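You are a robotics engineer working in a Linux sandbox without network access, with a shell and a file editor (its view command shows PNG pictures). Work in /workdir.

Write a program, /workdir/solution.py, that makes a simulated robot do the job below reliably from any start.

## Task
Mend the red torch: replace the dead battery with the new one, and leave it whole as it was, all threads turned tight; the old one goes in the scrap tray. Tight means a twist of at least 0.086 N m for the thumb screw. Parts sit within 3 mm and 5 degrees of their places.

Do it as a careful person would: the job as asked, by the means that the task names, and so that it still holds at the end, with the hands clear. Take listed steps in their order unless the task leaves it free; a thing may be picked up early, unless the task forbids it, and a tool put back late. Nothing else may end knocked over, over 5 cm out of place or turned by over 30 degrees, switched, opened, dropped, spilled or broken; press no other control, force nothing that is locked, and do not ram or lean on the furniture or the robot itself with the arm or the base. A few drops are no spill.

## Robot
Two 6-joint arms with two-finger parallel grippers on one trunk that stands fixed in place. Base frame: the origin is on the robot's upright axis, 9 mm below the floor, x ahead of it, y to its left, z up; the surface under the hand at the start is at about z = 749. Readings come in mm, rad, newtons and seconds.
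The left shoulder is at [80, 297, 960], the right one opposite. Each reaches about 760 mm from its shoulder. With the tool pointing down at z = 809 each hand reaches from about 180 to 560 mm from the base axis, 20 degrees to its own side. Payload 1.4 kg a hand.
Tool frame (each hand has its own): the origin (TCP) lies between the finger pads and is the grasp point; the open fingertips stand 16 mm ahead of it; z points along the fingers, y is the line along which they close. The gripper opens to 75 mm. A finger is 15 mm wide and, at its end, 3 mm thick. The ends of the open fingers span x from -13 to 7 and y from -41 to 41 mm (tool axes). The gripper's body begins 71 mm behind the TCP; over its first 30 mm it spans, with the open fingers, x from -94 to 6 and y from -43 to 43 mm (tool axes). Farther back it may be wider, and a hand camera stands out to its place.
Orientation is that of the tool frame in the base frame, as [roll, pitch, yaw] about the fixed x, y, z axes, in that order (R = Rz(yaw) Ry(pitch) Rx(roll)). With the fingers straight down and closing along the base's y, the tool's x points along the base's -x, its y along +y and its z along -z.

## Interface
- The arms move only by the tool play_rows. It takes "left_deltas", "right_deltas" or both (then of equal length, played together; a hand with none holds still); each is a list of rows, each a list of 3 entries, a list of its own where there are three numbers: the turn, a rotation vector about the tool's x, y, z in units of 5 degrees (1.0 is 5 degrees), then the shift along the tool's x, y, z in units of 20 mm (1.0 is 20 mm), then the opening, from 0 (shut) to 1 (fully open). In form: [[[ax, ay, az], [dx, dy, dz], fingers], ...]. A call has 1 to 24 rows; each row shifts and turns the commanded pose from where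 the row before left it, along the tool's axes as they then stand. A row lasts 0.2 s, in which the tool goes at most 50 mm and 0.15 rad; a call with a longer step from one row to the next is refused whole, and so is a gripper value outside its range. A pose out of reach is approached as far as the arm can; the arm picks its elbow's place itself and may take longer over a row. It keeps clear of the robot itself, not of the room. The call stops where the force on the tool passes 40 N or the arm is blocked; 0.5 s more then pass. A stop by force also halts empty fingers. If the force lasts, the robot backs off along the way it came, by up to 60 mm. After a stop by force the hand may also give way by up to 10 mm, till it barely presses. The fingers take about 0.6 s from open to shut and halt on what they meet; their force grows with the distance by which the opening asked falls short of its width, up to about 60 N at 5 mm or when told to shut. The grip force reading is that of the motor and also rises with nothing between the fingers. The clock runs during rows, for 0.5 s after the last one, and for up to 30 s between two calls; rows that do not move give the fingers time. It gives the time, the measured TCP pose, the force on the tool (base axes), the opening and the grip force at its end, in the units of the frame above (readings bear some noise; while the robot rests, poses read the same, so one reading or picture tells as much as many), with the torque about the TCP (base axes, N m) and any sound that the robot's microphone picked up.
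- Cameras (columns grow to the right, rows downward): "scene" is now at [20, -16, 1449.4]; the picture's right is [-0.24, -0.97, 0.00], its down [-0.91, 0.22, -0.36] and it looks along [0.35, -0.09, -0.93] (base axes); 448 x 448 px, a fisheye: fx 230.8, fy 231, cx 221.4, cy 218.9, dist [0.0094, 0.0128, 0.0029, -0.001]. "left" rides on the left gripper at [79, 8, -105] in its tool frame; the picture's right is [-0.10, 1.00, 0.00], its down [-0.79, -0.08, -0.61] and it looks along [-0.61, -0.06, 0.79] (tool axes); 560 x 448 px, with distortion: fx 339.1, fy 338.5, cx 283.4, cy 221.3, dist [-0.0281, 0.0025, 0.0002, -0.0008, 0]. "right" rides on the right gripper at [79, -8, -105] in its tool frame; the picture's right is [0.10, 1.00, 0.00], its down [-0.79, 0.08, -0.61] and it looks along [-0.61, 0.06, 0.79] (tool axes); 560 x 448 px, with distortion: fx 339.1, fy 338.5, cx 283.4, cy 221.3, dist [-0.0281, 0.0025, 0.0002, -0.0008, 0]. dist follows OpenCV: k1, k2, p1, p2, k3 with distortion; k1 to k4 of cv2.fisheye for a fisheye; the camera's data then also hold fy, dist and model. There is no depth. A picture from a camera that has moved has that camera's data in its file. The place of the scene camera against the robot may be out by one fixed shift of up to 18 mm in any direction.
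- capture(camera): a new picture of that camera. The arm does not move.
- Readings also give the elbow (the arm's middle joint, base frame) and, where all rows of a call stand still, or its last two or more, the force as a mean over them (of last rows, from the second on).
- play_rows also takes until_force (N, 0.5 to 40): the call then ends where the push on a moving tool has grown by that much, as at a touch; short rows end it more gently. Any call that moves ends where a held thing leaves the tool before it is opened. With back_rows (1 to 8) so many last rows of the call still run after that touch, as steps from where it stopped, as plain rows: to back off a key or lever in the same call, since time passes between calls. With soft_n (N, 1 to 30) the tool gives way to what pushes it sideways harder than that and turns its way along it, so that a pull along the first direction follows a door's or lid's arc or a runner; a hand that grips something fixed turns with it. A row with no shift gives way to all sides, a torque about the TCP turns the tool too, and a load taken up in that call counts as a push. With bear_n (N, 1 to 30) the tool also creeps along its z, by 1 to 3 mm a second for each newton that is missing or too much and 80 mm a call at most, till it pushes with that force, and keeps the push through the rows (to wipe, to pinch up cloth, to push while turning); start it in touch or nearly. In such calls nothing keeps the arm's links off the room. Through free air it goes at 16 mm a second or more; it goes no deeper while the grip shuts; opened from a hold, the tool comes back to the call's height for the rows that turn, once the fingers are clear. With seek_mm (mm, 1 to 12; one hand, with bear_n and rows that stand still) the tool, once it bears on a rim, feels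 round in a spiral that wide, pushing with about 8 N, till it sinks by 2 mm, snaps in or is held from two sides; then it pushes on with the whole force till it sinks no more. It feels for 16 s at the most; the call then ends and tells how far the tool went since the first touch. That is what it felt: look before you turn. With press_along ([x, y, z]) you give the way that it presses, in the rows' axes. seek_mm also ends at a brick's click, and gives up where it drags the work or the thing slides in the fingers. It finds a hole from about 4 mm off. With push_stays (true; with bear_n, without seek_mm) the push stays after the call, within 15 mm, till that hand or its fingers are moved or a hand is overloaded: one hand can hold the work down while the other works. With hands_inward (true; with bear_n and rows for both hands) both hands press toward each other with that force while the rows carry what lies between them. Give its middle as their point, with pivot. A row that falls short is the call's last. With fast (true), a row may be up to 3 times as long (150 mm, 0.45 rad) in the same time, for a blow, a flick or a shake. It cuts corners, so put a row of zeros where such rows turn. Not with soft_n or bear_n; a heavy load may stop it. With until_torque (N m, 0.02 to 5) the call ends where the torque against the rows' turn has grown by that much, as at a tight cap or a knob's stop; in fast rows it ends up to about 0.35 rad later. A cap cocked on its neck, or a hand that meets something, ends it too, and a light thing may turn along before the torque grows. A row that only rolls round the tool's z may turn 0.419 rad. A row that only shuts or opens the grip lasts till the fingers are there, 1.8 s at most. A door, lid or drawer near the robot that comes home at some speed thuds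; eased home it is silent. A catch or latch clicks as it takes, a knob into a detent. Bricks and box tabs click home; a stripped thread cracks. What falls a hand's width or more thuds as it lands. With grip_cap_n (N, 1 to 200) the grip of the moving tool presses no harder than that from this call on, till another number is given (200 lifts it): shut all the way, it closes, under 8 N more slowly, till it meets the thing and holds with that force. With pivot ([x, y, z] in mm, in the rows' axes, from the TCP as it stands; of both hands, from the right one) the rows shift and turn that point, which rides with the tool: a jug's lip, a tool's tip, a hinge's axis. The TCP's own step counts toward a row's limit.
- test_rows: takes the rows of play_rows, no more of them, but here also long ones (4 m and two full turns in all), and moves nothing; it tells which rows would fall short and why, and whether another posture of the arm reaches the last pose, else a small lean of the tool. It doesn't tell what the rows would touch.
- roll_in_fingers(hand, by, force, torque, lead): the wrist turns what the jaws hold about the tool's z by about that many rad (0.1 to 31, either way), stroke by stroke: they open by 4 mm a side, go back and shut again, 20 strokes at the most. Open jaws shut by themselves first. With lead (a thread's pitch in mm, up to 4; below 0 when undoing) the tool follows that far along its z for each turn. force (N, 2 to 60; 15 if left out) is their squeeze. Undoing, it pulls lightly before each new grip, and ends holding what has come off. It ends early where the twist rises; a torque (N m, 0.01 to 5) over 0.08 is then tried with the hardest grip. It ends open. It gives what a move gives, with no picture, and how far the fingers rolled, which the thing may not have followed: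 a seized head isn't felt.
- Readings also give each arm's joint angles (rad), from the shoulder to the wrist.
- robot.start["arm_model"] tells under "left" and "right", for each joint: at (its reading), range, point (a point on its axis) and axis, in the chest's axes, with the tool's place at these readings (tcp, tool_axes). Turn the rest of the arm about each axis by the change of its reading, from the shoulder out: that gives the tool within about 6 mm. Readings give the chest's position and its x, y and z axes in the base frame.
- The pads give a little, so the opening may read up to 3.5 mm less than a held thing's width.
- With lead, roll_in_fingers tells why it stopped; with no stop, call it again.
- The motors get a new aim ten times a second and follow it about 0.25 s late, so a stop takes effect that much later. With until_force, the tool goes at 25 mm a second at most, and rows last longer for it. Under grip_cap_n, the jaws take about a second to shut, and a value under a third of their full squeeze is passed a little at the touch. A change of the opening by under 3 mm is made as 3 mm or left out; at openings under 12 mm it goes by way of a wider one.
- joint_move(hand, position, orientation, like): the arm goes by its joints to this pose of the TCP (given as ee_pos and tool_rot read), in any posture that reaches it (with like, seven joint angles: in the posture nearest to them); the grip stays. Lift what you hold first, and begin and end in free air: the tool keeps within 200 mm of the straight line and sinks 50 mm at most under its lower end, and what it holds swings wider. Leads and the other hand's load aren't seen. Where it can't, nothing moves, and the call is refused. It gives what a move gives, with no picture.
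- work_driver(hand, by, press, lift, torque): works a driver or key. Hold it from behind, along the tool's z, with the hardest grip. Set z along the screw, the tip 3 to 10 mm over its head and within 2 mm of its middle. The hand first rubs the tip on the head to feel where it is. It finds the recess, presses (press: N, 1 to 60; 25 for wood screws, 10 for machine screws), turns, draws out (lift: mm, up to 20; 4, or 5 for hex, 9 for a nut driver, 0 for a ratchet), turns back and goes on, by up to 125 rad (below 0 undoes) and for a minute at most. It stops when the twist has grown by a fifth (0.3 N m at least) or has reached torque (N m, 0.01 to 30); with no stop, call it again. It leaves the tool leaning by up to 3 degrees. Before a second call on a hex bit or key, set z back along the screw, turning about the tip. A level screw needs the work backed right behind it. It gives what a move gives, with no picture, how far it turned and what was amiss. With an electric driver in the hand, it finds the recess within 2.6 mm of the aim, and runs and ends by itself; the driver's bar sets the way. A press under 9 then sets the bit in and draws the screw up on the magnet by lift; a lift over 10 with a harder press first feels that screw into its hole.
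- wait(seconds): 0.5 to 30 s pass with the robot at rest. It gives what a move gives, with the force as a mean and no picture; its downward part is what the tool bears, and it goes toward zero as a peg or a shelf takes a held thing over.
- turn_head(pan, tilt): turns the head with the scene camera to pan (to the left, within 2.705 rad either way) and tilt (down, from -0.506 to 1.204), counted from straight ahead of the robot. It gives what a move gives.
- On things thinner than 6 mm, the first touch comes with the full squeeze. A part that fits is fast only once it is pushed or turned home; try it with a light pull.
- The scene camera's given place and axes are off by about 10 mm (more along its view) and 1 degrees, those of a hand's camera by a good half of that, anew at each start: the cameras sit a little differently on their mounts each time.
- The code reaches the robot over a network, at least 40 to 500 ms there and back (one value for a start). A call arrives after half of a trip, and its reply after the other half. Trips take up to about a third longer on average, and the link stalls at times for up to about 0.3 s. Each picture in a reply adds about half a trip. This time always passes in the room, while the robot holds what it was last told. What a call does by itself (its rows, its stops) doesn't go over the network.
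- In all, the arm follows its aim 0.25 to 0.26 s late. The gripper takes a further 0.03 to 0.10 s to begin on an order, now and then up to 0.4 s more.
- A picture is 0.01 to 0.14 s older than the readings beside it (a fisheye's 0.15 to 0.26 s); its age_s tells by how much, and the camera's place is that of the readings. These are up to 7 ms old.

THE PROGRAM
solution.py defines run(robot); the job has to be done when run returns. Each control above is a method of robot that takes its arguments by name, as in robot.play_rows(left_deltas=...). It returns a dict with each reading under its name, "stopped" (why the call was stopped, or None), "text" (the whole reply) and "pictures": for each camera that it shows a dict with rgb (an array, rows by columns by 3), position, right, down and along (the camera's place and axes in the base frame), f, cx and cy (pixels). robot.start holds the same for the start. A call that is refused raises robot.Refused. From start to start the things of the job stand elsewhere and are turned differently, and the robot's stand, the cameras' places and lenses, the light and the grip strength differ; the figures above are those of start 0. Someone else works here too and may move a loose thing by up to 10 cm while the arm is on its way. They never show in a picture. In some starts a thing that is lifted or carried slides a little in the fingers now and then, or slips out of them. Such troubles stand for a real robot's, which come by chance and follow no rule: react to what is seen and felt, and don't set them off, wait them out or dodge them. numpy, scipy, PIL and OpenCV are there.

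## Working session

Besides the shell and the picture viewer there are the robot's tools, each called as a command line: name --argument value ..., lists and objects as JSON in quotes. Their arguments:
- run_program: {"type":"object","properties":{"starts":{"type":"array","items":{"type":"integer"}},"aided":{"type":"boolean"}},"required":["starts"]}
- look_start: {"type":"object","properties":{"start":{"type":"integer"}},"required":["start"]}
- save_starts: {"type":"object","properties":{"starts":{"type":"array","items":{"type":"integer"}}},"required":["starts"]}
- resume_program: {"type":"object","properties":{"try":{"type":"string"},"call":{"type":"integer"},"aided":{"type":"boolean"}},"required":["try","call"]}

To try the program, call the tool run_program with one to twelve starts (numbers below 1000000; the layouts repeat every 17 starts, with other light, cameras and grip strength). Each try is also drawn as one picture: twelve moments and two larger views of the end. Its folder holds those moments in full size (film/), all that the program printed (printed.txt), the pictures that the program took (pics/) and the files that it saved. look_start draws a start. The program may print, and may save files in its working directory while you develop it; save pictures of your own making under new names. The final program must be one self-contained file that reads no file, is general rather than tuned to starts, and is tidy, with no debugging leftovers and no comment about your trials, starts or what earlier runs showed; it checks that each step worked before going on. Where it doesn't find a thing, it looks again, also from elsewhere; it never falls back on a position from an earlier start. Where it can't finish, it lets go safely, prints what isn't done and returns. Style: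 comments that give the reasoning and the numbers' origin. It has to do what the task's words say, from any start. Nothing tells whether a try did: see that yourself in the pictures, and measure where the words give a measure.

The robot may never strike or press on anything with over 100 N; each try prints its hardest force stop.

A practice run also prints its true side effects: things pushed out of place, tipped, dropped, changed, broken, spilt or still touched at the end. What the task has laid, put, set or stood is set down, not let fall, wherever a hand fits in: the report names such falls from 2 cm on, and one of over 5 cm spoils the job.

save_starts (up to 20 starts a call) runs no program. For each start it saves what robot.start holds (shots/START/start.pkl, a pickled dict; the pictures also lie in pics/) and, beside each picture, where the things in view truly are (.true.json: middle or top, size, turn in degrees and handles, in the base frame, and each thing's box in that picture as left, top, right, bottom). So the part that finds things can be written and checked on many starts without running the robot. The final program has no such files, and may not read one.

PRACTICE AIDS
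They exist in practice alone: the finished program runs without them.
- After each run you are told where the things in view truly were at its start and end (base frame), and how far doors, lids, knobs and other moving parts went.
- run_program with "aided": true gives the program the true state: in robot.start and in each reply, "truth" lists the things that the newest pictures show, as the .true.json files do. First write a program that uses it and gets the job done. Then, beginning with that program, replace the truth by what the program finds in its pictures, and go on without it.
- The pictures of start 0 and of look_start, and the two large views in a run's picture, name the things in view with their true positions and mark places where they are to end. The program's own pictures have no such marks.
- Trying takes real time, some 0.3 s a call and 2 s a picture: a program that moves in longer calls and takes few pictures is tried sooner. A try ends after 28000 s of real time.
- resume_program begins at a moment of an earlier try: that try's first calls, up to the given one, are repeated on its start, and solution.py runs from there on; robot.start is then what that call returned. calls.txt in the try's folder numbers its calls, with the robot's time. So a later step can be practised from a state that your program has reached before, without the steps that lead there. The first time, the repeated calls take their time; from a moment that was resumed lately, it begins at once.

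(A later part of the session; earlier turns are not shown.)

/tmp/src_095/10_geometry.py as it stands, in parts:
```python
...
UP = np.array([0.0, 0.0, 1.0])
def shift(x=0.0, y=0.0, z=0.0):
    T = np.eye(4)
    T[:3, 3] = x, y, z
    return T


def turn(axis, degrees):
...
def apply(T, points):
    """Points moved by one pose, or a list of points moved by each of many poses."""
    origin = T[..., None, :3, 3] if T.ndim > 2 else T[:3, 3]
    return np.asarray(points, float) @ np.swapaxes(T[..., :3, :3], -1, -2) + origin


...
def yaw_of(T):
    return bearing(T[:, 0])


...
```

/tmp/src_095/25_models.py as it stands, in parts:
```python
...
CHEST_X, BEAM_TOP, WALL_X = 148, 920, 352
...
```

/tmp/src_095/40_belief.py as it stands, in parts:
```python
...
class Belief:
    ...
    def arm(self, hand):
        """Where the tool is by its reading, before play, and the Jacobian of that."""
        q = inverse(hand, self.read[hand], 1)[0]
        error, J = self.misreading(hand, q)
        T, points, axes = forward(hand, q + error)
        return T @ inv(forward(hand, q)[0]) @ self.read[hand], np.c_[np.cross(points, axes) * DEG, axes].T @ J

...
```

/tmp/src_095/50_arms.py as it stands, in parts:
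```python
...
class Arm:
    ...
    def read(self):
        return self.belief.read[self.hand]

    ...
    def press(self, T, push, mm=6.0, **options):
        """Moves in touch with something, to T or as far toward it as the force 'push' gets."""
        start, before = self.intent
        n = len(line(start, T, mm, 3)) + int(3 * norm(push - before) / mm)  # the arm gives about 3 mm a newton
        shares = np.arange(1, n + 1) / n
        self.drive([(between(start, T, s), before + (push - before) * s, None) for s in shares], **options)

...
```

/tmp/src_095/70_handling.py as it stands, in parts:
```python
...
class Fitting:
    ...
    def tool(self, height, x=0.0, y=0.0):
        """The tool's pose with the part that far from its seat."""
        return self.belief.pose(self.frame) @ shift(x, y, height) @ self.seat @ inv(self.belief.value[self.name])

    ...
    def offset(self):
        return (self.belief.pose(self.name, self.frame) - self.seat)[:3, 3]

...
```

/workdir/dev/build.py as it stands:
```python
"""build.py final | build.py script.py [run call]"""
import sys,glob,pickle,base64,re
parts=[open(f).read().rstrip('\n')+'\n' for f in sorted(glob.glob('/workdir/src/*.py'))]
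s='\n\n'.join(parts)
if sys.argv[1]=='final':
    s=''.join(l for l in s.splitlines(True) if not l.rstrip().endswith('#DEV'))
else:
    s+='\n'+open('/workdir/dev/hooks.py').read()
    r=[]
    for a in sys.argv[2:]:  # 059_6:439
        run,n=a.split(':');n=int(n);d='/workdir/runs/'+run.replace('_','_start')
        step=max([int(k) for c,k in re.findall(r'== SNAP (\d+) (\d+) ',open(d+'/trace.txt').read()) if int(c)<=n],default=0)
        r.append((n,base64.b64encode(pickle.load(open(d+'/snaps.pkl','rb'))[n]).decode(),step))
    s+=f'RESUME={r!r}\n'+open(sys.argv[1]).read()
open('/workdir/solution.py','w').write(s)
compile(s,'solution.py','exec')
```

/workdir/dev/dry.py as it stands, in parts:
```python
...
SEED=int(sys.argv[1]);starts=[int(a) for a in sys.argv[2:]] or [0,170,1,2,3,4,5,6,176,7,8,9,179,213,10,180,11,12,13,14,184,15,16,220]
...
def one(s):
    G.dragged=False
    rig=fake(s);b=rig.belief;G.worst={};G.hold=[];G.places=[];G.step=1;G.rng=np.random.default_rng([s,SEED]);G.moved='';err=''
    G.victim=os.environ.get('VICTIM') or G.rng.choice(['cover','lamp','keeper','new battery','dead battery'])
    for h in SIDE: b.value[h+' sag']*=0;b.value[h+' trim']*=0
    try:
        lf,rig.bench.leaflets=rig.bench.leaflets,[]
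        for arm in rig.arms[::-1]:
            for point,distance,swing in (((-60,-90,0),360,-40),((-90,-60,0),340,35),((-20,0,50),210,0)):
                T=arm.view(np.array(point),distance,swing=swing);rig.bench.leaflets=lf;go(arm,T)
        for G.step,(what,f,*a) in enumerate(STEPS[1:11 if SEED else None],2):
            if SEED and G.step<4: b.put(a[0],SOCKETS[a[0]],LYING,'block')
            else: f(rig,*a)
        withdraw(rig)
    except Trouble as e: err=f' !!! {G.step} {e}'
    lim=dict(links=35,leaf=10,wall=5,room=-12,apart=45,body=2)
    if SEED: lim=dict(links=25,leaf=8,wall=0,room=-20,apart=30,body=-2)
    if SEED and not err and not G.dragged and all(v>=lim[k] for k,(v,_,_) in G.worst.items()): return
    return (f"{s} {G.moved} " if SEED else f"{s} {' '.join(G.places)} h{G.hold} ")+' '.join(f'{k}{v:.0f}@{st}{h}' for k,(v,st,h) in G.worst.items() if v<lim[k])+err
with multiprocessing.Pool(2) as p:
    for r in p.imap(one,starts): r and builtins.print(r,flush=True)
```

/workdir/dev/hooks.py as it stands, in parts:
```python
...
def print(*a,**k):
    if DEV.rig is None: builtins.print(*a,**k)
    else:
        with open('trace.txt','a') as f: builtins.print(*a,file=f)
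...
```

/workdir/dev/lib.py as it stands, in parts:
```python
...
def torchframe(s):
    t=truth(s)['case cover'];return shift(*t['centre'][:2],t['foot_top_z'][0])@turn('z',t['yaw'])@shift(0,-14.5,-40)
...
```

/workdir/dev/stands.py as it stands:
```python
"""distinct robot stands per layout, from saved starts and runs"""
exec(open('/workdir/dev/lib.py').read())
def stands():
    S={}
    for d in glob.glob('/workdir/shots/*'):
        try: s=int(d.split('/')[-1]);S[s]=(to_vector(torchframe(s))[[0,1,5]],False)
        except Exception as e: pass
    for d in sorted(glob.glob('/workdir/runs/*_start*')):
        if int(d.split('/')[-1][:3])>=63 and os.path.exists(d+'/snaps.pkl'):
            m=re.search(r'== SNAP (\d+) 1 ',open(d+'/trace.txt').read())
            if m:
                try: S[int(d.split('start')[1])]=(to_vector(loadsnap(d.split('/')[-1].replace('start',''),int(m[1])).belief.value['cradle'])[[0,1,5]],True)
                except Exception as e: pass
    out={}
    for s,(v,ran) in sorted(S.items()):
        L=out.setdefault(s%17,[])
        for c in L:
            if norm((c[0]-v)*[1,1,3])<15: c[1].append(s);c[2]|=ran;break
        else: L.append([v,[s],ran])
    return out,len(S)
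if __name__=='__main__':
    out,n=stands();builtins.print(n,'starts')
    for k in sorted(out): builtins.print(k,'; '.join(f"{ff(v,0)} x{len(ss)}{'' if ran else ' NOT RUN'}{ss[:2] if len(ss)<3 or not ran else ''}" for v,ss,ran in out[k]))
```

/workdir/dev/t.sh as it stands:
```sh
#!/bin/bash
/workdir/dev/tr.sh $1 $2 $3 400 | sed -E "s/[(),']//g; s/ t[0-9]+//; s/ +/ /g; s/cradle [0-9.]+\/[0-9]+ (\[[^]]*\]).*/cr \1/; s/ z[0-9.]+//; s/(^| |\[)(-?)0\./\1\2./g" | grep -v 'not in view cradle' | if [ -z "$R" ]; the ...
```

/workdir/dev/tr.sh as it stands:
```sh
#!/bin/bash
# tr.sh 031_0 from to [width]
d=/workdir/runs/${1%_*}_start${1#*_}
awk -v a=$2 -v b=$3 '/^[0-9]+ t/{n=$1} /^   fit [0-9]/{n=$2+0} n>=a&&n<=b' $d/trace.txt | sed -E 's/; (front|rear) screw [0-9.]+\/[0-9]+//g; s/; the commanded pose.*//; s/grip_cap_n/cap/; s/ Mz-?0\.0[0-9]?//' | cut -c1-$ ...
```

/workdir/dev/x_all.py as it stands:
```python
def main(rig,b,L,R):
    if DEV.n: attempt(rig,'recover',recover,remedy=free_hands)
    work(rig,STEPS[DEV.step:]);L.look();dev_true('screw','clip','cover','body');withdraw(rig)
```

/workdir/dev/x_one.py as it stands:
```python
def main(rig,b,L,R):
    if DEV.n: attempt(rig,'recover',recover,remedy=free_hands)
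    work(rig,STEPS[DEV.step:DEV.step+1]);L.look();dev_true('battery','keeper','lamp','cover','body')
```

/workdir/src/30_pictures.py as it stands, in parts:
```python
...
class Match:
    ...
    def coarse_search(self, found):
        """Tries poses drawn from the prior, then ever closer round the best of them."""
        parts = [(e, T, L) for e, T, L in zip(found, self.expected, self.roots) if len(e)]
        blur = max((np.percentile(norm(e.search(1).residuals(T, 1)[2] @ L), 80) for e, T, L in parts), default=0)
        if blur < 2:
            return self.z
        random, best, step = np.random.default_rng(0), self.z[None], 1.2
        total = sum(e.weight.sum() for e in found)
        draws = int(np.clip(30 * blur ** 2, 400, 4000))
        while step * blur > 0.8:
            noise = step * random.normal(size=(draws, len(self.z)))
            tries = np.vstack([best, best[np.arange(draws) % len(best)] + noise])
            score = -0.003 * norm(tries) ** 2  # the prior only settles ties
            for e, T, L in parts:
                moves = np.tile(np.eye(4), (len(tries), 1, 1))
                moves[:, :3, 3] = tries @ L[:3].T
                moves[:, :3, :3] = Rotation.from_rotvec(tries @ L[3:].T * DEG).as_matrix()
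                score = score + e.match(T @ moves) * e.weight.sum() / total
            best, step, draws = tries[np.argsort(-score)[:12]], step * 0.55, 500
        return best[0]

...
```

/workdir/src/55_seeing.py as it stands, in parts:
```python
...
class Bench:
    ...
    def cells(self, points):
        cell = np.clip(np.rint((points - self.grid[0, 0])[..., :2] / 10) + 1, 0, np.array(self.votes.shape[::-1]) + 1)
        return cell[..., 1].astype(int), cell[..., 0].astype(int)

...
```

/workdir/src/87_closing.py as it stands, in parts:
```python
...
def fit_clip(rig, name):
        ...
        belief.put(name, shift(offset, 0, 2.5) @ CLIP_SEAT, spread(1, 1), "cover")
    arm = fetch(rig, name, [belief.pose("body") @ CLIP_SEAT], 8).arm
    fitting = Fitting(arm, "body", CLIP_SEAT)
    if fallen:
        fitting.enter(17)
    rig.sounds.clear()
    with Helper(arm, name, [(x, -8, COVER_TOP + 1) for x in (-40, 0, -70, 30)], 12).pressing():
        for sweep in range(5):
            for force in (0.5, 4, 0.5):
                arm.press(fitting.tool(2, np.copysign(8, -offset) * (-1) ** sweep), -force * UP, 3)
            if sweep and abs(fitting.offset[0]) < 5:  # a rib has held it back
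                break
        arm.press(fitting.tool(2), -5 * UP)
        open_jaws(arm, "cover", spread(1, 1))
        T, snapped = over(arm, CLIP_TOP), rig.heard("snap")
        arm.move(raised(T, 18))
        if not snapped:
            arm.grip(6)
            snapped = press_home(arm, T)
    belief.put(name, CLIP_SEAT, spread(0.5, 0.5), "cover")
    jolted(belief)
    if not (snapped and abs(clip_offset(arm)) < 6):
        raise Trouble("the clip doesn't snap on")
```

View /tmp/a.png

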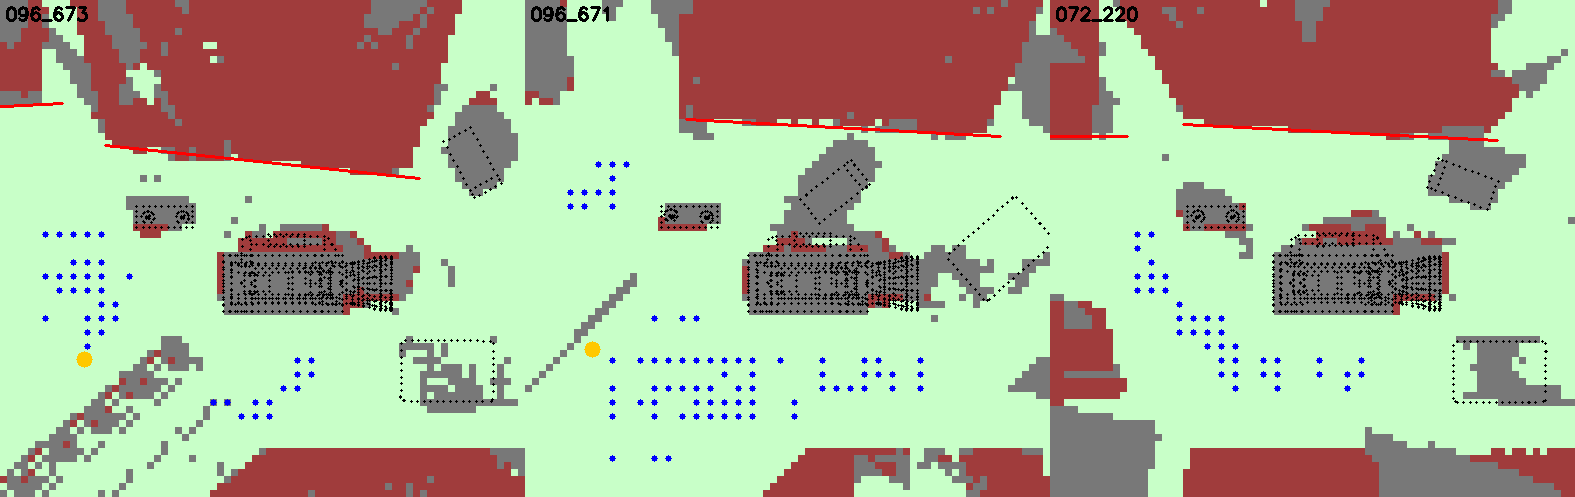

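```bash
cd /workdir && cat > dev/drystands.py <<'E'
"""dry run over a lattice of stands: python3 dev/drystands.py [layout,x,y,dyaw ...]"""
import sys
ARGS=sys.argv[1:];sys.argv=['dry','0']
exec(open('/workdir/dev/dry.py').read().split('with multiprocessing')[0].replace('np.random.default_rng([s,SEED])','np.random.default_rng(0)'))
_fake=fake
def fake(case):
    s,x,y,dyaw=case;rig=_fake(s);b=rig.belief;old=b.value['cradle'];T=shift(x,y,old[2,3])@turn('z',yaw_of(old)+dyaw);b.value['cradle']=T
    g,v=rig.bench.grid,rig.bench.votes
    v[(g[...,0]<-130)&(g[...,0]>-355)&(g[...,1]<60)&(g[...,1]>-235)|(g[...,0]<100)&(g[...,0]>-355)&(g[...,1]<-60)&(g[...,1]>-235)]=2
    v[g[...,1]<-235]=-3
    rig.bench.votes=np.pad(v,1)[rig.bench.cells(g+np.maximum(CHEST_X+35-apply(T,g)[...,:1],0)*T[0,:3])]
    return rig
cases=[tuple(int(v) for v in a.split(',')) for a in ARGS]
if not cases:
    for s in range(17):
        x,y=torchframe(s)[:2,3]
        cases+=[(s,round(x+71*i),round(y+71*j),0) for i in range(-2,3) for j in range(-4,5) if 365<x+71*i<545 and 15<y+71*j<195 and x+71*i+y+71*j>470 and yaw_of(torchframe(s))>-60]
        if yaw_of(torchframe(s))>-44: cases.append((s,440,-70,-45))
    cases+=[(10,x,y,45 if yaw_of(torchframe(10))<-60 else 0) for x in (381,452,523) for y in (40,110,180) if x+y>470]
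builtins.print(len(cases),flush=True)
with multiprocessing.Pool(2) as p:
    for r in p.imap(one,cases): r and builtins.print(r,flush=True)
E
(OMP_NUM_THREADS=1 nohup python3 dev/drystands.py > /tmp/ds.txt 2>&1 &) ; grep -n SNAP runs/096_start707/trace.txt | sed -n 11,13p; R=1 dev/t.sh 096_707 455 545 110 | grep -v "^ fit\| R[0-9j]" | sed -E 's/ o[0-9.]+ g[0-9]+//' | head -75
```

```text
602:== SNAP 455 11 cover back (803 s)
655:== SNAP 502 trouble (1101 s)
711:== SNAP 552 12 handle's clip on (1379 s)
 > off seat cover True -.1 -.0 .2 -.2 .2 -.1
== SNAP 455 11 cover back 803 s
456 L6 tip[-36.4 62.5 92.4] r[.0 27.6 -.6] push[.3 -.0 .0] 
 > clip .96 -2
 > plan clip left 0 24 0 0 0 9 -35 62 0
458 L5 tip[-33.4 61.4 87.4] r[.4 23.7 -1.0] push[.0 -.0 .4] 
460 L2 tip[-33.1 61.2 54.9] r[.4 23.6 -1.5] push[-.3 -.0 1.3] 
462 L1 tip[-29.2 65.6 65.8] r[.5 24.3 -.5] push[.5 .1 -1.5] 
463 L1 tip[-31.9 61.9 59.3] r[.4 23.9 -.9] push[-.0 -.1 .3] 
464 L2 tip[-31.1 62.2 42.7] r[.5 23.9 -1.1] push[.0 .1 .1] 
465 L2 cap=30 tip[-32.1 61.4 43.3] r[.6 23.7 -1.3] push[.2 .2 -.2] 
 > hold 15 -38.7 -20.7 77.2 -122.0 3.3 -1.8
472 L3 tip[-35.9 61.8 41.9] r[.1 24.2 -.4] push[-.6 -.2 .2] 
473 L4 tip[-36.7 61.3 40.8] r[.1 24.1 -.6] push[-.6 -.1 -3.1] 
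474 L4 tip[-37.9 61.6 44.6] r[.2 23.7 -.9] push[.1 .3 -1.0] 
475 L6 tip[-29.3 61.9 42.2] r[.9 22.7 -1.5] push[.8 .4 -1.0] 
476 L4 tip[-28.5 61.7 41.0] r[1.0 22.5 -1.1] push[.8 .1 -4.1] 
477 L4 tip[-22.7 63.1 43.6] r[.6 23.4 -1.1] push[.4 .4 -1.3] 
478 L6 tip[-34.7 62.3 41.3] r[-.1 24.3 -.6] push[-.8 .0 .2] 
479 L4 tip[-36.3 62.3 40.3] r[.4 23.8 -.9] push[-.3 .1 -3.3] 
480 L4 tip[-36.8 62.5 43.5] r[.3 24.1 -1.0] push[-.4 .3 -.6] 
481 L6 tip[-23.8 62.5 42.2] r[.5 23.5 -.8] push[.0 .1 -.4] 
482 L4 tip[-24.3 62.3 41.1] r[.4 23.4 -.7] push[.1 .0 -3.7] 
483 L4 tip[-22.7 62.9 44.3] r[.7 23.5 -.9] push[.3 .3 -1.2] 
484 L6 tip[-36.4 62.2 41.8] r[.2 24.2 -.5] push[-.6 -.1 .1] 
485 L4 tip[-39.3 61.7 40.8] r[.2 23.5 -.9] push[-.1 .1 -3.5] 
486 L4 tip[-38.8 62.7 42.3] r[.5 23.6 -.9] push[-.1 .1 -.4] 
487 L4 tip[-36.8 60.7 40.3] r[.7 22.3 -1.0] push[.8 -.0 -4.8] 
488 L2 tip[-36.8 61.0 42.0] r[.8 22.3 -1.0] push[.2 .1 -.5] 
489 L2 tip[-36.3 61.8 42.3] r[.8 22.6 -.7] push[.0 -.0 -.4] 
490 L2 tip[-32.6 63.0 72.3] r[-.0 28.3 -.2] push[-.1 -.1 -.3] 
491 L2 tip[-32.2 63.8 75.7] r[-.2 28.3 -.1] push[.5 .2 -1.1] 
493 L2 tip[-33.4 62.2 63.0] r[.5 27.8 -.8] push[.0 .1 .2] 
494 L8 tip[-37.6 61.2 55.7] r[.8 27.1 -1.1] push[1.3 .5 -7.6] 
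495 L4 tip[-37.3 60.1 54.9] r[.8 27.0 -.9] push[1.1 .3 -11.3] 
496 L4 tip[-38.4 60.5 53.3] r[.7 26.7 -1.0] push[1.2 .4 -15.1] 
497 L4 tip[-38.0 59.4 52.9] r[.7 26.7 -.9] push[.9 .2 -18.9] 
498 L4 tip[-40.7 57.3 49.5] r[1.2 26.0 -1.7] push[.9 .2 -23.5] 
499 L4 tip[-43.1 55.9 43.6] r[1.4 25.5 -2.3] push[.3 -.1 -27.3] 
500 L8 tip[-33.2 62.1 63.3] r[.6 28.1 -1.1] push[.2 .5 -.4] 
Trying to snap the handles clip on: the clip doesnt snap on.
 > at fit_clip
== SNAP 502 trouble 1101 s
503 L2 tip[-33.3 63.5 64.6] r[.6 28.2 -1.0] push[.3 .5 -.8] 
504 L3 tip[-34.9 63.5 109.8] r[.8 27.8 -1.1] push[-.2 -.3 1.2] 
505 Ljoint_move tip[-33.8 64.6 113.1] r[.7 27.9 -.8] push[.1 -.1 -.1] 
 > slid 2.23
508 L4 tip[-34.5 60.9 93.8] r[.3 28.1 -.4] push[.1 .3 -.4] 
 > clip .93 -7
 > plan clip left 0 24 0 0 0 9 -33 62 -0
510 L5 tip[-35.0 61.2 90.5] r[.1 23.9 -.9] push[.2 .0 -.4] 
512 L2 tip[-33.9 62.7 61.5] r[.5 23.8 -.8] push[.1 .0 -.3] 
514 L2 tip[-36.4 61.1 40.0] r[.6 22.7 -1.3] push[-.1 -.1 .6] 
515 L1 tip[-33.1 62.2 45.1] r[.2 23.0 -.9] push[.2 .1 -.7] 
516 L1 tip[-32.3 62.3 47.1] r[.6 23.4 -1.1] push[.0 .3 -1.1] 
517 L1 tip[-36.8 60.8 37.8] r[.8 22.6 -1.3] push[-.3 -.2 1.3] 
518 L2 cap=30 tip[-36.4 62.0 38.8] r[.4 22.7 -1.1] push[-.1 -.2 .6] 
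 > hold 15 -38.0 -20.6 77.2 -122.0 3.4 -1.9
525 L4 tip[-30.2 61.2 39.4] r[.7 23.1 -1.5] push[.6 .5 -1.1] 
526 L4 tip[-30.5 60.9 37.9] r[.7 22.9 -1.1] push[.6 .1 -4.0] 
527 L4 tip[-29.5 61.6 41.0] r[.4 23.2 -1.0] push[.7 .2 -1.2] 
528 L6 tip[-33.7 62.2 39.4] r[-.2 24.7 -.5] push[-.8 .0 -.0] 
529 L4 tip[-33.7 62.5 37.6] r[-.4 25.1 -.4] push[-1.4 -.1 -2.8] 
530 L4 tip[-38.5 62.5 40.5] r[.2 24.6 -1.0] push[-.5 .3 -.6] 
531 L6 tip[-29.5 61.0 40.5] r[.3 23.1 -.9] push[.6 .1 -1.0] 
532 L4 tip[-30.6 60.5 37.3] r[.6 22.8 -1.0] push[.6 -.0 -3.8] 
533 L4 tip[-30.2 61.4 39.5] r[.4 22.7 -1.2] push[1.0 .3 -1.2] 
534 L4 tip[-33.5 62.4 37.3] r[-.2 23.5 -.2] push[.0 -.4 -4.3] 
535 L2 tip[-32.8 62.2 39.2] r[-.3 23.7 -.0] push[.0 .1 -.4] 
536 L2 tip[-32.3 62.5 41.4] r[-.3 23.7 -.0] push[.3 .2 -1.1] 
537 L2 tip[-34.1 63.4 72.3] r[.3 28.2 -.6] push[.1 .0 -.5] 
538 L2 tip[-34.3 62.6 73.0] r[.1 28.0 -.7] push[.3 .2 -.6] 
540 L1 tip[-33.4 61.2 63.9] r[.2 27.8 -.9] push[.1 .2 -.0] 
541 L1 tip[-34.0 63.3 66.1] r[.2 27.9 -.8] push[.4 .3 -.6] 
542 L1 tip[-32.8 62.9 66.4] r[.0 28.1 -.5] push[.2 .1 -.5] 
```

```bash
cd /workdir && PYTHONPATH=. python3 - <<'E'
from dev.ed import *
sub('87','''            for force in (0.5, 4, 0.5):
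''','''            for force in (0.5, 4):
''')
sub('87','''                break
        arm.press(fitting.tool(2), -5 * UP)
''','''                break
            # The hand may hop as it eases off, and would then carry the clip over a rib that it pushes against.
            arm.press(fitting.tool(2, fitting.offset[0]), -0.5 * UP, 3)
        arm.press(fitting.tool(2), -5 * UP)
''')
E
grep -h "SNAP.* 11 " runs/096_start709/trace.txt; python3 dev/build.py dev/x_one.py 096_707:455 086_606:435 094_656:471
```

```text
== SNAP 497 11 cover back (974 s)
```

resume_program --try "runs/096_start707" --call 455 --aided true

```text
start 707: the program ran to its end; ended at 751 s after 44 calls; force stops 0; side effects: none; picture: runs/098_start707/film.png
truly, at the start (base frame, mm): new battery middle [633.0, -301.0, 754.0], turned -145.0 degrees; case cover middle [451.0, -87.0, 798.0], turned -84.0 degrees; grip clip middle [495.0, -46.0, 782.0], turned -84.0 degrees; thumb screw middle [426.0, 13.0, 797.0], turned -84.0 degrees; thumb screw middle [441.0, -128.0, 797.0], turned -84.0 degrees; scrap tray top [333.0, -297.0, 743.0], turned -84.0 degrees; brown mailer right outer wall middle [311.0, 355.0, 740.0], turned to -0.0 degrees (shut 90.0, open 0.0); scrap tray middle [333.0, -297.0, 751.0], turned -84.0 degrees; brown mailer middle [299.0, 469.0, 740.0], turned -84.0 degrees; brown mailer right wall top middle [314.0, 320.0, 740.0], turned to -0.0 degrees (shut 90.0, open 0.0); brown mailer right front ear middle [228.0, 359.0, 740.0], turned to -0.0 degrees (shut 90.0, open 0.0); brown mailer right back ear middle [391.0, 376.0, 740.0], turned to 0.0 degrees (shut 90.0, open 0.0); brown mailer front wall middle [217.0, 460.0, 740.0], turned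 to 0.0 degrees (shut 90.0, open 0.0); brown mailer right inner wall middle [318.0, 286.0, 740.0], turned to -0.0 degrees (shut 90.0, open 0.0); brown mailer back wall middle [382.0, 478.0, 740.0], turned to -0.0 degrees (shut 90.0, open 0.0); brown mailer right lid wing middle [472.0, 392.0, 740.0], turned to 0.0 degrees (shut 90.0, open 0.0)
truly, at the end (base frame, mm): case cover middle [452.0, -89.0, 798.0], turned -84.0 degrees; grip clip middle [495.0, -48.0, 782.0], turned -84.0 degrees; thumb screw middle [507.0, 155.0, 765.0], turned -97.0 degrees; thumb screw middle [511.0, 104.0, 765.0], turned -124.0 degrees; dead battery middle [330.0, -301.0, 758.0], turned -84.0 degrees; scrap tray top [333.0, -297.0, 743.0], turned -84.0 degrees; torch body middle [452.0, -89.0, 776.0], turned -84.0 degrees; leaflet middle [694.0, 6.0, 872.0], turned -89.0 degrees; scrap tray middle [333.0, -297.0, 751.0], turned -84.0 degrees; brown mailer right inner wall middle [318.0, 286.0, 740.0], turned to -0.0 degrees (shut 90.0, open 0.0); brown mailer right wall top middle [314.0, 320.0, 740.0], turned to -0.0 degrees (shut 90.0, open 0.0); brown mailer right outer wall middle [311.0, 355.0, 740.0], turned to -0.0 degrees (shut 90.0, open 0.0)
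truly, parts that move: brown mailer right outer wall turns from 90 (shut) to 0 (open) degrees: -0 at the start, -0 to -0 on the way, -0 at the end; brown mailer right wall top turns from 90 (shut) to 0 (open) degrees: -0 at the start, -0 to -0 on the way, -0 at the end; brown mailer right front ear turns from 90 (shut) to 0 (open) degrees: -0 at the start, -0 to -0 on the way, -0 at the end; brown mailer right back ear turns from 90 (shut) to 0 (open) degrees: 0 at the start, 0 to 0 on the way, 0 at the end; brown mailer front wall turns from 90 (shut) to 0 (open) degrees: 0 at the start, 0 to 0 on the way, 0 at the end; brown mailer right inner wall turns from 90 (shut) to 0 (open) degrees: -0 at the start, -0 to -0 on the way, -0 at the end; brown mailer back wall turns from 90 (shut) to 0 (open) degrees: -0 at the start, -0 to -0 on the way, -0 at the end; brown mailer right lid wing turns from 90 (shut) to 0 (open) degrees: 0 at the start, 0 to 0 on the way, 0 at the end
```

resume_program --try "runs/086_start606" --call 435 --aided true

```text
start 606: the program ran to its end; ended at 774 s after 43 calls; force stops 0; side effects: none; picture: runs/099_start606/film.png
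truly, at the start (base frame, mm): new battery middle [648.0, 61.0, 758.0], turned 60.0 degrees; case cover middle [479.0, 145.0, 803.0], turned -50.0 degrees; grip clip middle [492.0, 203.0, 787.0], turned -50.0 degrees; thumb screw middle [403.0, 215.0, 802.0], turned -50.0 degrees; thumb screw middle [493.0, 105.0, 802.0], turned -50.0 degrees; scrap tray top [496.0, -95.0, 747.0], turned -50.0 degrees; brown mailer right back ear middle [173.0, 498.0, 745.0], turned to 0.0 degrees (shut 90.0, open 0.0); brown mailer right lid wing middle [232.0, 556.0, 745.0], turned to 0.0 degrees (shut 90.0, open 0.0); brown mailer right wall top middle [140.0, 409.0, 745.0], turned to -0.0 degrees (shut 90.0, open 0.0); brown mailer right outer wall middle [118.0, 436.0, 745.0], turned to -0.0 degrees (shut 90.0, open 0.0); brown mailer right inner wall middle [161.0, 383.0, 745.0], turned to -0.0 degrees (shut 90.0, open 0.0); brown mailer back wall middle [109.0, 578.0, 745.0], turned to -0.0 degrees (shut 90.0, open 0.0); brown mailer lid middle [171.0, 630.0, 745.0], turned to -0.0 degrees (shut 90.0, open 0.0); brown mailer middle [44.0, 525.0, 745.0], turned -50.0 degrees; brown mailer tuck flap middle [231.0, 679.0, 745.0], turned to -0.0 degrees (shut 90.0, open 0.0); scrap tray middle [496.0, -95.0, 756.0], turned -50.0 degrees
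truly, at the end (base frame, mm): case cover middle [483.0, 141.0, 803.0], turned -50.0 degrees; grip clip middle [496.0, 199.0, 787.0], turned -50.0 degrees; dead battery middle [495.0, -94.0, 762.0], turned -51.0 degrees; scrap tray top [496.0, -95.0, 747.0], turned -50.0 degrees; torch body middle [483.0, 141.0, 780.0], turned -50.0 degrees; leaflet middle [669.0, 395.0, 876.0], turned -45.0 degrees; scrap tray middle [496.0, -95.0, 756.0], turned -50.0 degrees
truly, parts that move: brown mailer right back ear turns from 90 (shut) to 0 (open) degrees: 0 at the start, 0 to 0 on the way, 0 at the end; brown mailer right lid wing turns from 90 (shut) to 0 (open) degrees: 0 at the start, 0 to 0 on the way, 0 at the end; brown mailer right wall top turns from 90 (shut) to 0 (open) degrees: -0 at the start, -0 to -0 on the way, -0 at the end; brown mailer right outer wall turns from 90 (shut) to 0 (open) degrees: -0 at the start, -0 to -0 on the way, -0 at the end; brown mailer right inner wall turns from 90 (shut) to 0 (open) degrees: -0 at the start, -0 to -0 on the way, -0 at the end; brown mailer back wall turns from 90 (shut) to 0 (open) degrees: -0 at the start, -0 to -0 on the way, -0 at the end; brown mailer lid turns from 90 (shut) to 0 (open) degrees: -0 at the start, -0 to -0 on the way, -0 at the end; brown mailer tuck flap turns from 90 (shut) to 0 (open) degrees: -0 at the start, -0 to -0 on the way, -0 at the end
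```

```bash
cd /workdir && wc -l /tmp/ds.txt && grep -c '!!!' /tmp/ds.txt; grep '!!!' /tmp/ds.txt | head -40; pgrep -af drystands
```

```text
79 /tmp/ds.txt
5
(5, 528, 33, 0) cL-16,-15 lL-20,1 kL-30,9 dL4,-13 h[15]  !!! 8 no hand can take the new battery from where it lies to where it has to go
(5, 528, 104, 0) cL-16,-15 lL-20,1 kL-30,9 dL4,-13 h[15]  !!! 8 no hand can take the new battery from where it lies to where it has to go
(8, 518, 122, 0) cL-18,-13 lL-20,1 kL-12,9 h[]  !!! 7 no hand can take the dead battery from where it is to where it has to go
(8, 518, 193, 0) cL-18,-13 lL-20,1 kL-32,9 h[]  !!! 7 no hand can take the dead battery from where it is to where it has to go
(13, 539, 58, 0) cL-16,-15 lL-20,1 kL-30,11 dL4,-13 h[15]  !!! 8 no hand can take the new battery from where it lies to where it has to go
```

```bash
cd /workdir && python3 dev/stands.py; cat dev/drystands.py | head -80
```

```text
174 starts
0 430 155 -51 x1[0]; 424 85 -50 x9
1 458 162 -48 x9
2 490 62 -41 x11
3 456 154 -42 x9
4 480 54 -46 x5; 411 127 -46 x6
5 386 177 -40 x4; 464 113 -40 x7
6 462 24 -47 x5; 392 97 -47 x4
7 417 62 -45 x11
8 373 126 -44 x9
9 386 94 -50 x4; 535 149 -51 x2[179, 621]; 457 86 -51 x4
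10 438 -88 -84 x7; 381 177 -39 x2[180, 673]; 453 184 -39 x1[605]
11 468 136 -51 x8
12 481 55 -46 x7; 412 130 -46 x4; 483 126 -46 x1[658]
13 472 60 -42 x9
14 463 118 -43 x7; 389 113 -43 x5
15 495 58 -39 x12
16 441 137 -38 x10; 441 -56 -83 x1[220]
"""dry run over a lattice of stands: python3 dev/drystands.py [layout,x,y,dyaw ...]"""
import sys
ARGS=sys.argv[1:];sys.argv=['dry','0']
exec(open('/workdir/dev/dry.py').read().split('with multiprocessing')[0].replace('np.random.default_rng([s,SEED])','np.random.default_rng(0)'))
_fake=fake
def fake(case):
    s,x,y,dyaw=case;rig=_fake(s);b=rig.belief;old=b.value['cradle'];T=shift(x,y,old[2,3])@turn('z',yaw_of(old)+dyaw);b.value['cradle']=T
    g,v=rig.bench.grid,rig.bench.votes
    v[(g[...,0]<-130)&(g[...,0]>-355)&(g[...,1]<60)&(g[...,1]>-235)|(g[...,0]<100)&(g[...,0]>-355)&(g[...,1]<-60)&(g[...,1]>-235)]=2
    v[g[...,1]<-235]=-3
    rig.bench.votes=np.pad(v,1)[rig.bench.cells(g+np.maximum(CHEST_X+35-apply(T,g)[...,:1],0)*T[0,:3])]
    return rig
cases=[tuple(int(v) for v in a.split(',')) for a in ARGS]
if not cases:
    for s in range(17):
        x,y=torchframe(s)[:2,3]
        cases+=[(s,round(x+71*i),round(y+71*j),0) for i in range(-2,3) for j in range(-4,5) if 365<x+71*i<545 and 15<y+71*j<195 and x+71*i+y+71*j>470 and yaw_of(torchframe(s))>-60]
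        if yaw_of(torchframe(s))>-44: cases.append((s,440,-70,-45))
    cases+=[(10,x,y,45 if yaw_of(torchframe(10))<-60 else 0) for x in (381,452,523) for y in (40,110,180) if x+y>470]
builtins.print(len(cases),flush=True)
with multiprocessing.Pool(2) as p:
    for r in p.imap(one,cases): r and builtins.print(r,flush=True)
```

```bash
cd /workdir && cat /tmp/ds.txt | cut -c1-110
```

```text
105
(0, 431, 84, 0) cL-18,-9 lL-10,13 kL-8,-9 dL4,-15 nR4,-15 h[15, 15] 
(0, 431, 155, 0) cL-32,7 lL-10,13 kL-6,-9 nR4,-15 h[15, 15] 
(0, 502, 84, 0) cL-18,-13 lL-20,1 kL-32,11 dL2,-15 nR2,-15 h[15, 15] 
(0, 502, 155, 0) cL-18,-13 lL-20,1 kL-32,11 dL4,-13 nR2,-15 h[15, 15] 
(1, 385, 90, 0) cL0,-13 lL-10,13 kL-2,13 h[15, 15] 
(1, 385, 161, 0) cL0,-13 lL-10,13 kL10,11 h[15, 15] 
(1, 456, 19, 0) cL-22,-7 lL-10,13 kL-38,17 dL2,-13 nR-2,-15 h[15, 15] 
(1, 456, 90, 0) cL-16,-13 lL-10,13 kL-20,3 dL4,-13 nR4,-13 h[15, 15] 
(1, 456, 161, 0) cL-2,-15 lL-10,13 kL-2,13 nR-20,-1 h[15, 15] 
(1, 527, 19, 0) cL-18,-9 lL-10,13 kL-28,5 dL2,-13 nR-2,-15 h[15, 15] 
(1, 527, 90, 0) cL-18,-13 lL-20,1 kL-12,9 dL4,-15 nR4,-15 h[15, 15] 
(1, 527, 161, 0) cL-16,-15 lL-20,1 kL-30,5 dL4,-15 nL4,-15 h[15, 15] 
(2, 419, 62, 0) cL-2,-15 lL-20,1 kL-14,13 h[15, 15] 
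(2, 419, 133, 0) cL-2,-15 lL-2,13 kL-14,13 h[15, 15] 
(2, 490, 62, 0) cL-18,-9 lL-30,17 kL-10,-9 dL4,-13 nR-2,-17 h[15, 15] 
(2, 490, 133, 0) cL-18,-13 lL-20,1 kL-30,15 dL4,-13 nL4,-13 h[15, 15] 
(2, 440, -70, -45) cL-18,-9 lL-32,7 kL-18,3 dL2,-13 nR2,-13 h[15, 15] 
(3, 383, 152, 0) cL-2,-15 lL-10,13 kL-2,13 h[15, 15] 
(3, 454, 81, 0) cL-18,-9 lL-10,13 kL-6,-9 dL4,-15 nL2,-15 h[15, 15] 
(3, 454, 152, 0) cL-2,-15 lL-10,13 kL-30,15 h[15, 15] 
(3, 525, 81, 0) cL-18,-9 lL-10,13 kL-8,-9 dL2,-15 nL-2,-15 h[15, 15] 
(3, 525, 152, 0) cL-20,-7 lL-32,11 kL-18,3 dL2,-13 nL2,-15 h[15, 15] 
(3, 440, -70, -45) cL-18,-9 lL-32,11 kL-30,3 dL4,-11 nR4,-11 h[15, 15] 
(4, 409, 125, 0) cL-30,17 lL-10,15 kL-6,-9 nR4,-15 h[15, 15] 
(4, 480, 54, 0) cL-16,-13 lL-20,3 kL-12,9 dL4,-13 nR2,-15 h[15, 15] 
(4, 480, 125, 0) cL-18,-13 lL-32,13 kL-20,3 dL4,-13 nR4,-15 h[15, 15] 
(5, 386, 104, 0) cL4,-15 lL-10,13 kL-18,3 nL22,-17 h[15, 15] 
(5, 386, 175, 0) cL4,-15 lL-10,13 kL-18,3 nL-30,17 h[15, 15] 
(5, 457, 33, 0) cL-18,-7 lL-10,13 kL-6,-19 dL4,-13 nL4,-13 nR-2,-11 h[15, 15] leaf8@8l/reach_fo
(5, 457, 104, 0) cL-18,-9 lL-8,-11 kL-12,11 dL4,-13 nL4,-15 h[15, 15] 
(5, 457, 175, 0) cL-4,-15 lL-10,13 kL-20,3 dL16,-17 nL14,-17 h[15, 15] 
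(5, 528, 33, 0) cL-16,-15 lL-20,1 kL-30,9 dL4,-13 h[15]  !!! 8 no hand can take the new battery from where it 
(5, 528, 104, 0) cL-16,-15 lL-20,1 kL-30,9 dL4,-13 h[15]  !!! 8 no hand can take the new battery from where it
(5, 528, 175, 0) cL-18,-13 lL-20,1 kL-32,9 dL4,-13 nL6,-15 h[15, 15] leaf2@8l/drag body2@8l/drag
(5, 440, -70, -45) cL-18,-9 lL-32,9 kL-18,3 dL4,-11 nR2,-11 h[15, 15] 
(6, 391, 95, 0) cL0,-13 lL-10,15 kL2,13 h[15, 15] 
(6, 391, 166, 0) cL0,-13 lL-10,15 kL2,13 h[15, 15] 
(6, 462, 24, 0) cL-18,-7 lL-10,15 kL-8,-9 dL2,-15 nL2,-15 h[15, 15] 
(6, 462, 95, 0) cL-16,-13 lL-10,15 kL-20,3 dL4,-13 nL4,-13 h[15, 15] 
(6, 462, 166, 0) cL-4,-15 lL-32,11 kL-20,3 nL-4,15 h[15, 15] 
(6, 533, 24, 0) cL-18,-13 lL-20,1 kL-32,11 dL4,-13 nL4,-13 h[15, 15] 
(6, 533, 95, 0) cL-18,-9 lL-32,9 kL-8,-9 dL4,-13 nL-2,-15 h[15, 15] 
(6, 533, 166, 0) cL-16,-15 lL-20,1 kL-30,5 dL4,-13 nL4,-13 h[15, 15] 
(7, 417, 62, 0) cL-2,-15 lL-10,13 kL-20,3 h[15, 15] leaf7@10l/reach_fo
(7, 417, 133, 0) cL-2,-15 lL-10,13 kL-24,17 h[15, 15] leaf7@10l/reach_fo
(7, 488, 62, 0) cL-16,-13 lL-20,3 kL-12,9 dL4,-15 nR2,-15 h[15, 15] 
(7, 488, 133, 0) cL-18,-13 lL-20,1 kL-32,11 dL4,-15 nR4,-15 h[15, 15] 
(8, 376, 122, 0) cL8,-15 lL-12,15 kL10,11 dL18,-7 h[15, 15] 
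(8, 376, 193, 0) cL8,-15 lL-12,15 kL10,11 h[15, 15] 
(8, 447, 51, 0) cL-18,-7 lL-6,-11 kL-12,9 dL4,-15 h[15, 15] 
(8, 447, 122, 0) cL-2,-15 lL-12,13 kL-36,17 dL18,-11 h[15, 15] 
(8, 447, 193, 0) cL-2,-15 lL-12,13 kL-34,17 h[15, 15] 
(8, 518, 51, 0) cL-18,-9 lL-38,17 kL-12,9 dL2,-13 nL-2,-15 h[15, 15] 
(8, 518, 122, 0) cL-18,-13 lL-20,1 kL-12,9 h[]  !!! 7 no hand can take the dead battery from where it is to wh
(8, 518, 193, 0) cL-18,-13 lL-20,1 kL-32,9 h[]  !!! 7 no hand can take the dead battery from where it is to wh
(9, 387, 93, 0) cL-34,13 lL-6,13 kL-6,-9 nR4,-13 h[15, 15] leaf3@4l/travel
(9, 387, 164, 0) cL-34,13 lL-6,13 kL10,11 nL4,-11 h[15, 15] leaf6@11l/travel
(9, 458, 22, 0) cL-18,-9 lL-6,-11 kL-36,17 dL4,-15 nR4,-15 h[15, 15] 
(9, 458, 93, 0) cL-18,-9 lL-36,15 kL-6,-9 dL4,-15 nR4,-15 h[15, 15] 
(9, 458, 164, 0) cL-34,13 lL-4,-11 kL-20,3 nR4,-17 h[15, 15] 
(9, 529, 22, 0) cL-18,-9 lL-36,13 kL-8,-9 dL4,-15 nR-2,-15 h[15, 15] 
(9, 529, 93, 0) cL-18,-13 lL-20,1 kL-34,9 dL2,-13 nR2,-15 h[15, 15] 
(9, 529, 164, 0) cL-16,-15 lL-20,1 kL-34,9 dL4,-13 nR4,-15 h[15, 15] leaf9@14l/grip
(11, 397, 136, 0) cL-2,-15 lL-10,13 kL-2,13 h[15, 15] 
(11, 468, 65, 0) cL-18,-11 lL-10,13 kL-20,3 dL4,-13 nR2,-15 h[15, 15] 
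(11, 468, 136, 0) cL-18,-13 lL-10,13 kL-20,3 nR4,-15 h[15, 15] 
(11, 539, 65, 0) cL-18,-13 lL-20,1 kL-30,5 dL4,-15 nR2,-15 h[15, 15] 
(11, 539, 136, 0) cL-16,-15 lL-20,1 kL-30,5 dL4,-15 nR4,-13 h[15, 15] 
(12, 410, 126, 0) cL-30,17 lL-10,13 kL-2,-9 nL6,-15 h[15, 15] 
(12, 481, 55, 0) cL-18,-9 lL-10,13 kL-8,-9 dL4,-13 nL2,-15 h[15, 15] 
(12, 481, 126, 0) cL-16,-13 lL-10,13 kL-20,3 dL4,-13 nL4,-15 h[15, 15] 
(13, 397, 129, 0) cL-2,-15 lL-10,15 kL0,13 h[15, 15] 
(13, 468, 58, 0) cL-16,-13 lL-10,15 kL-18,1 dL4,-13 nR4,-13 h[15, 15] 
(13, 468, 129, 0) cL-16,-13 lL-10,15 kL-20,3 dL4,-13 nL4,-15 h[15, 15] 
(13, 539, 58, 0) cL-16,-15 lL-20,1 kL-30,11 dL4,-13 h[15]  !!! 8 no hand can take the new battery from where i
(13, 539, 129, 0) cL-18,-13 lL-20,1 kL-32,11 dL4,-13 nL2,-15 h[15, 15] 
(13, 440, -70, -45) cL-18,-9 lL-32,11 kL-30,3 dL4,-13 nR4,-13 h[15, 15] 
(14, 391, 113, 0) cL-2,-15 lL-22,1 kL-20,17 h[15, 15] 
(14, 391, 184, 0) cL-2,-15 lL10,11 kL-20,17 nL-30,17 h[15, 15] 
```

```bash
cd /workdir && python3 dev/build.py dev/x_all.py && python3 - <<'E'
import re,subprocess
print(open('dev/stands.py').read())
E
```

```text
"""distinct robot stands per layout, from saved starts and runs"""
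exec(open('/workdir/dev/lib.py').read())
def stands():
    S={}
    for d in glob.glob('/workdir/shots/*'):
        try: s=int(d.split('/')[-1]);S[s]=(to_vector(torchframe(s))[[0,1,5]],False)
        except Exception as e: pass
    for d in sorted(glob.glob('/workdir/runs/*_start*')):
        if int(d.split('/')[-1][:3])>=63 and os.path.exists(d+'/snaps.pkl'):
            m=re.search(r'== SNAP (\d+) 1 ',open(d+'/trace.txt').read())
            if m:
                try: S[int(d.split('start')[1])]=(to_vector(loadsnap(d.split('/')[-1].replace('start',''),int(m[1])).belief.value['cradle'])[[0,1,5]],True)
                except Exception as e: pass
    out={}
    for s,(v,ran) in sorted(S.items()):
        L=out.setdefault(s%17,[])
        for c in L:
            if norm((c[0]-v)*[1,1,3])<15: c[1].append(s);c[2]|=ran;break
        else: L.append([v,[s],ran])
    return out,len(S)
if __name__=='__main__':
    out,n=stands();builtins.print(n,'starts')
    for k in sorted(out): builtins.print(k,'; '.join(f"{ff(v,0)} x{len(ss)}{'' if ran else ' NOT RUN'}{ss[:2] if len(ss)<3 or not ran else ''}" for v,ss,ran in out[k]))
```

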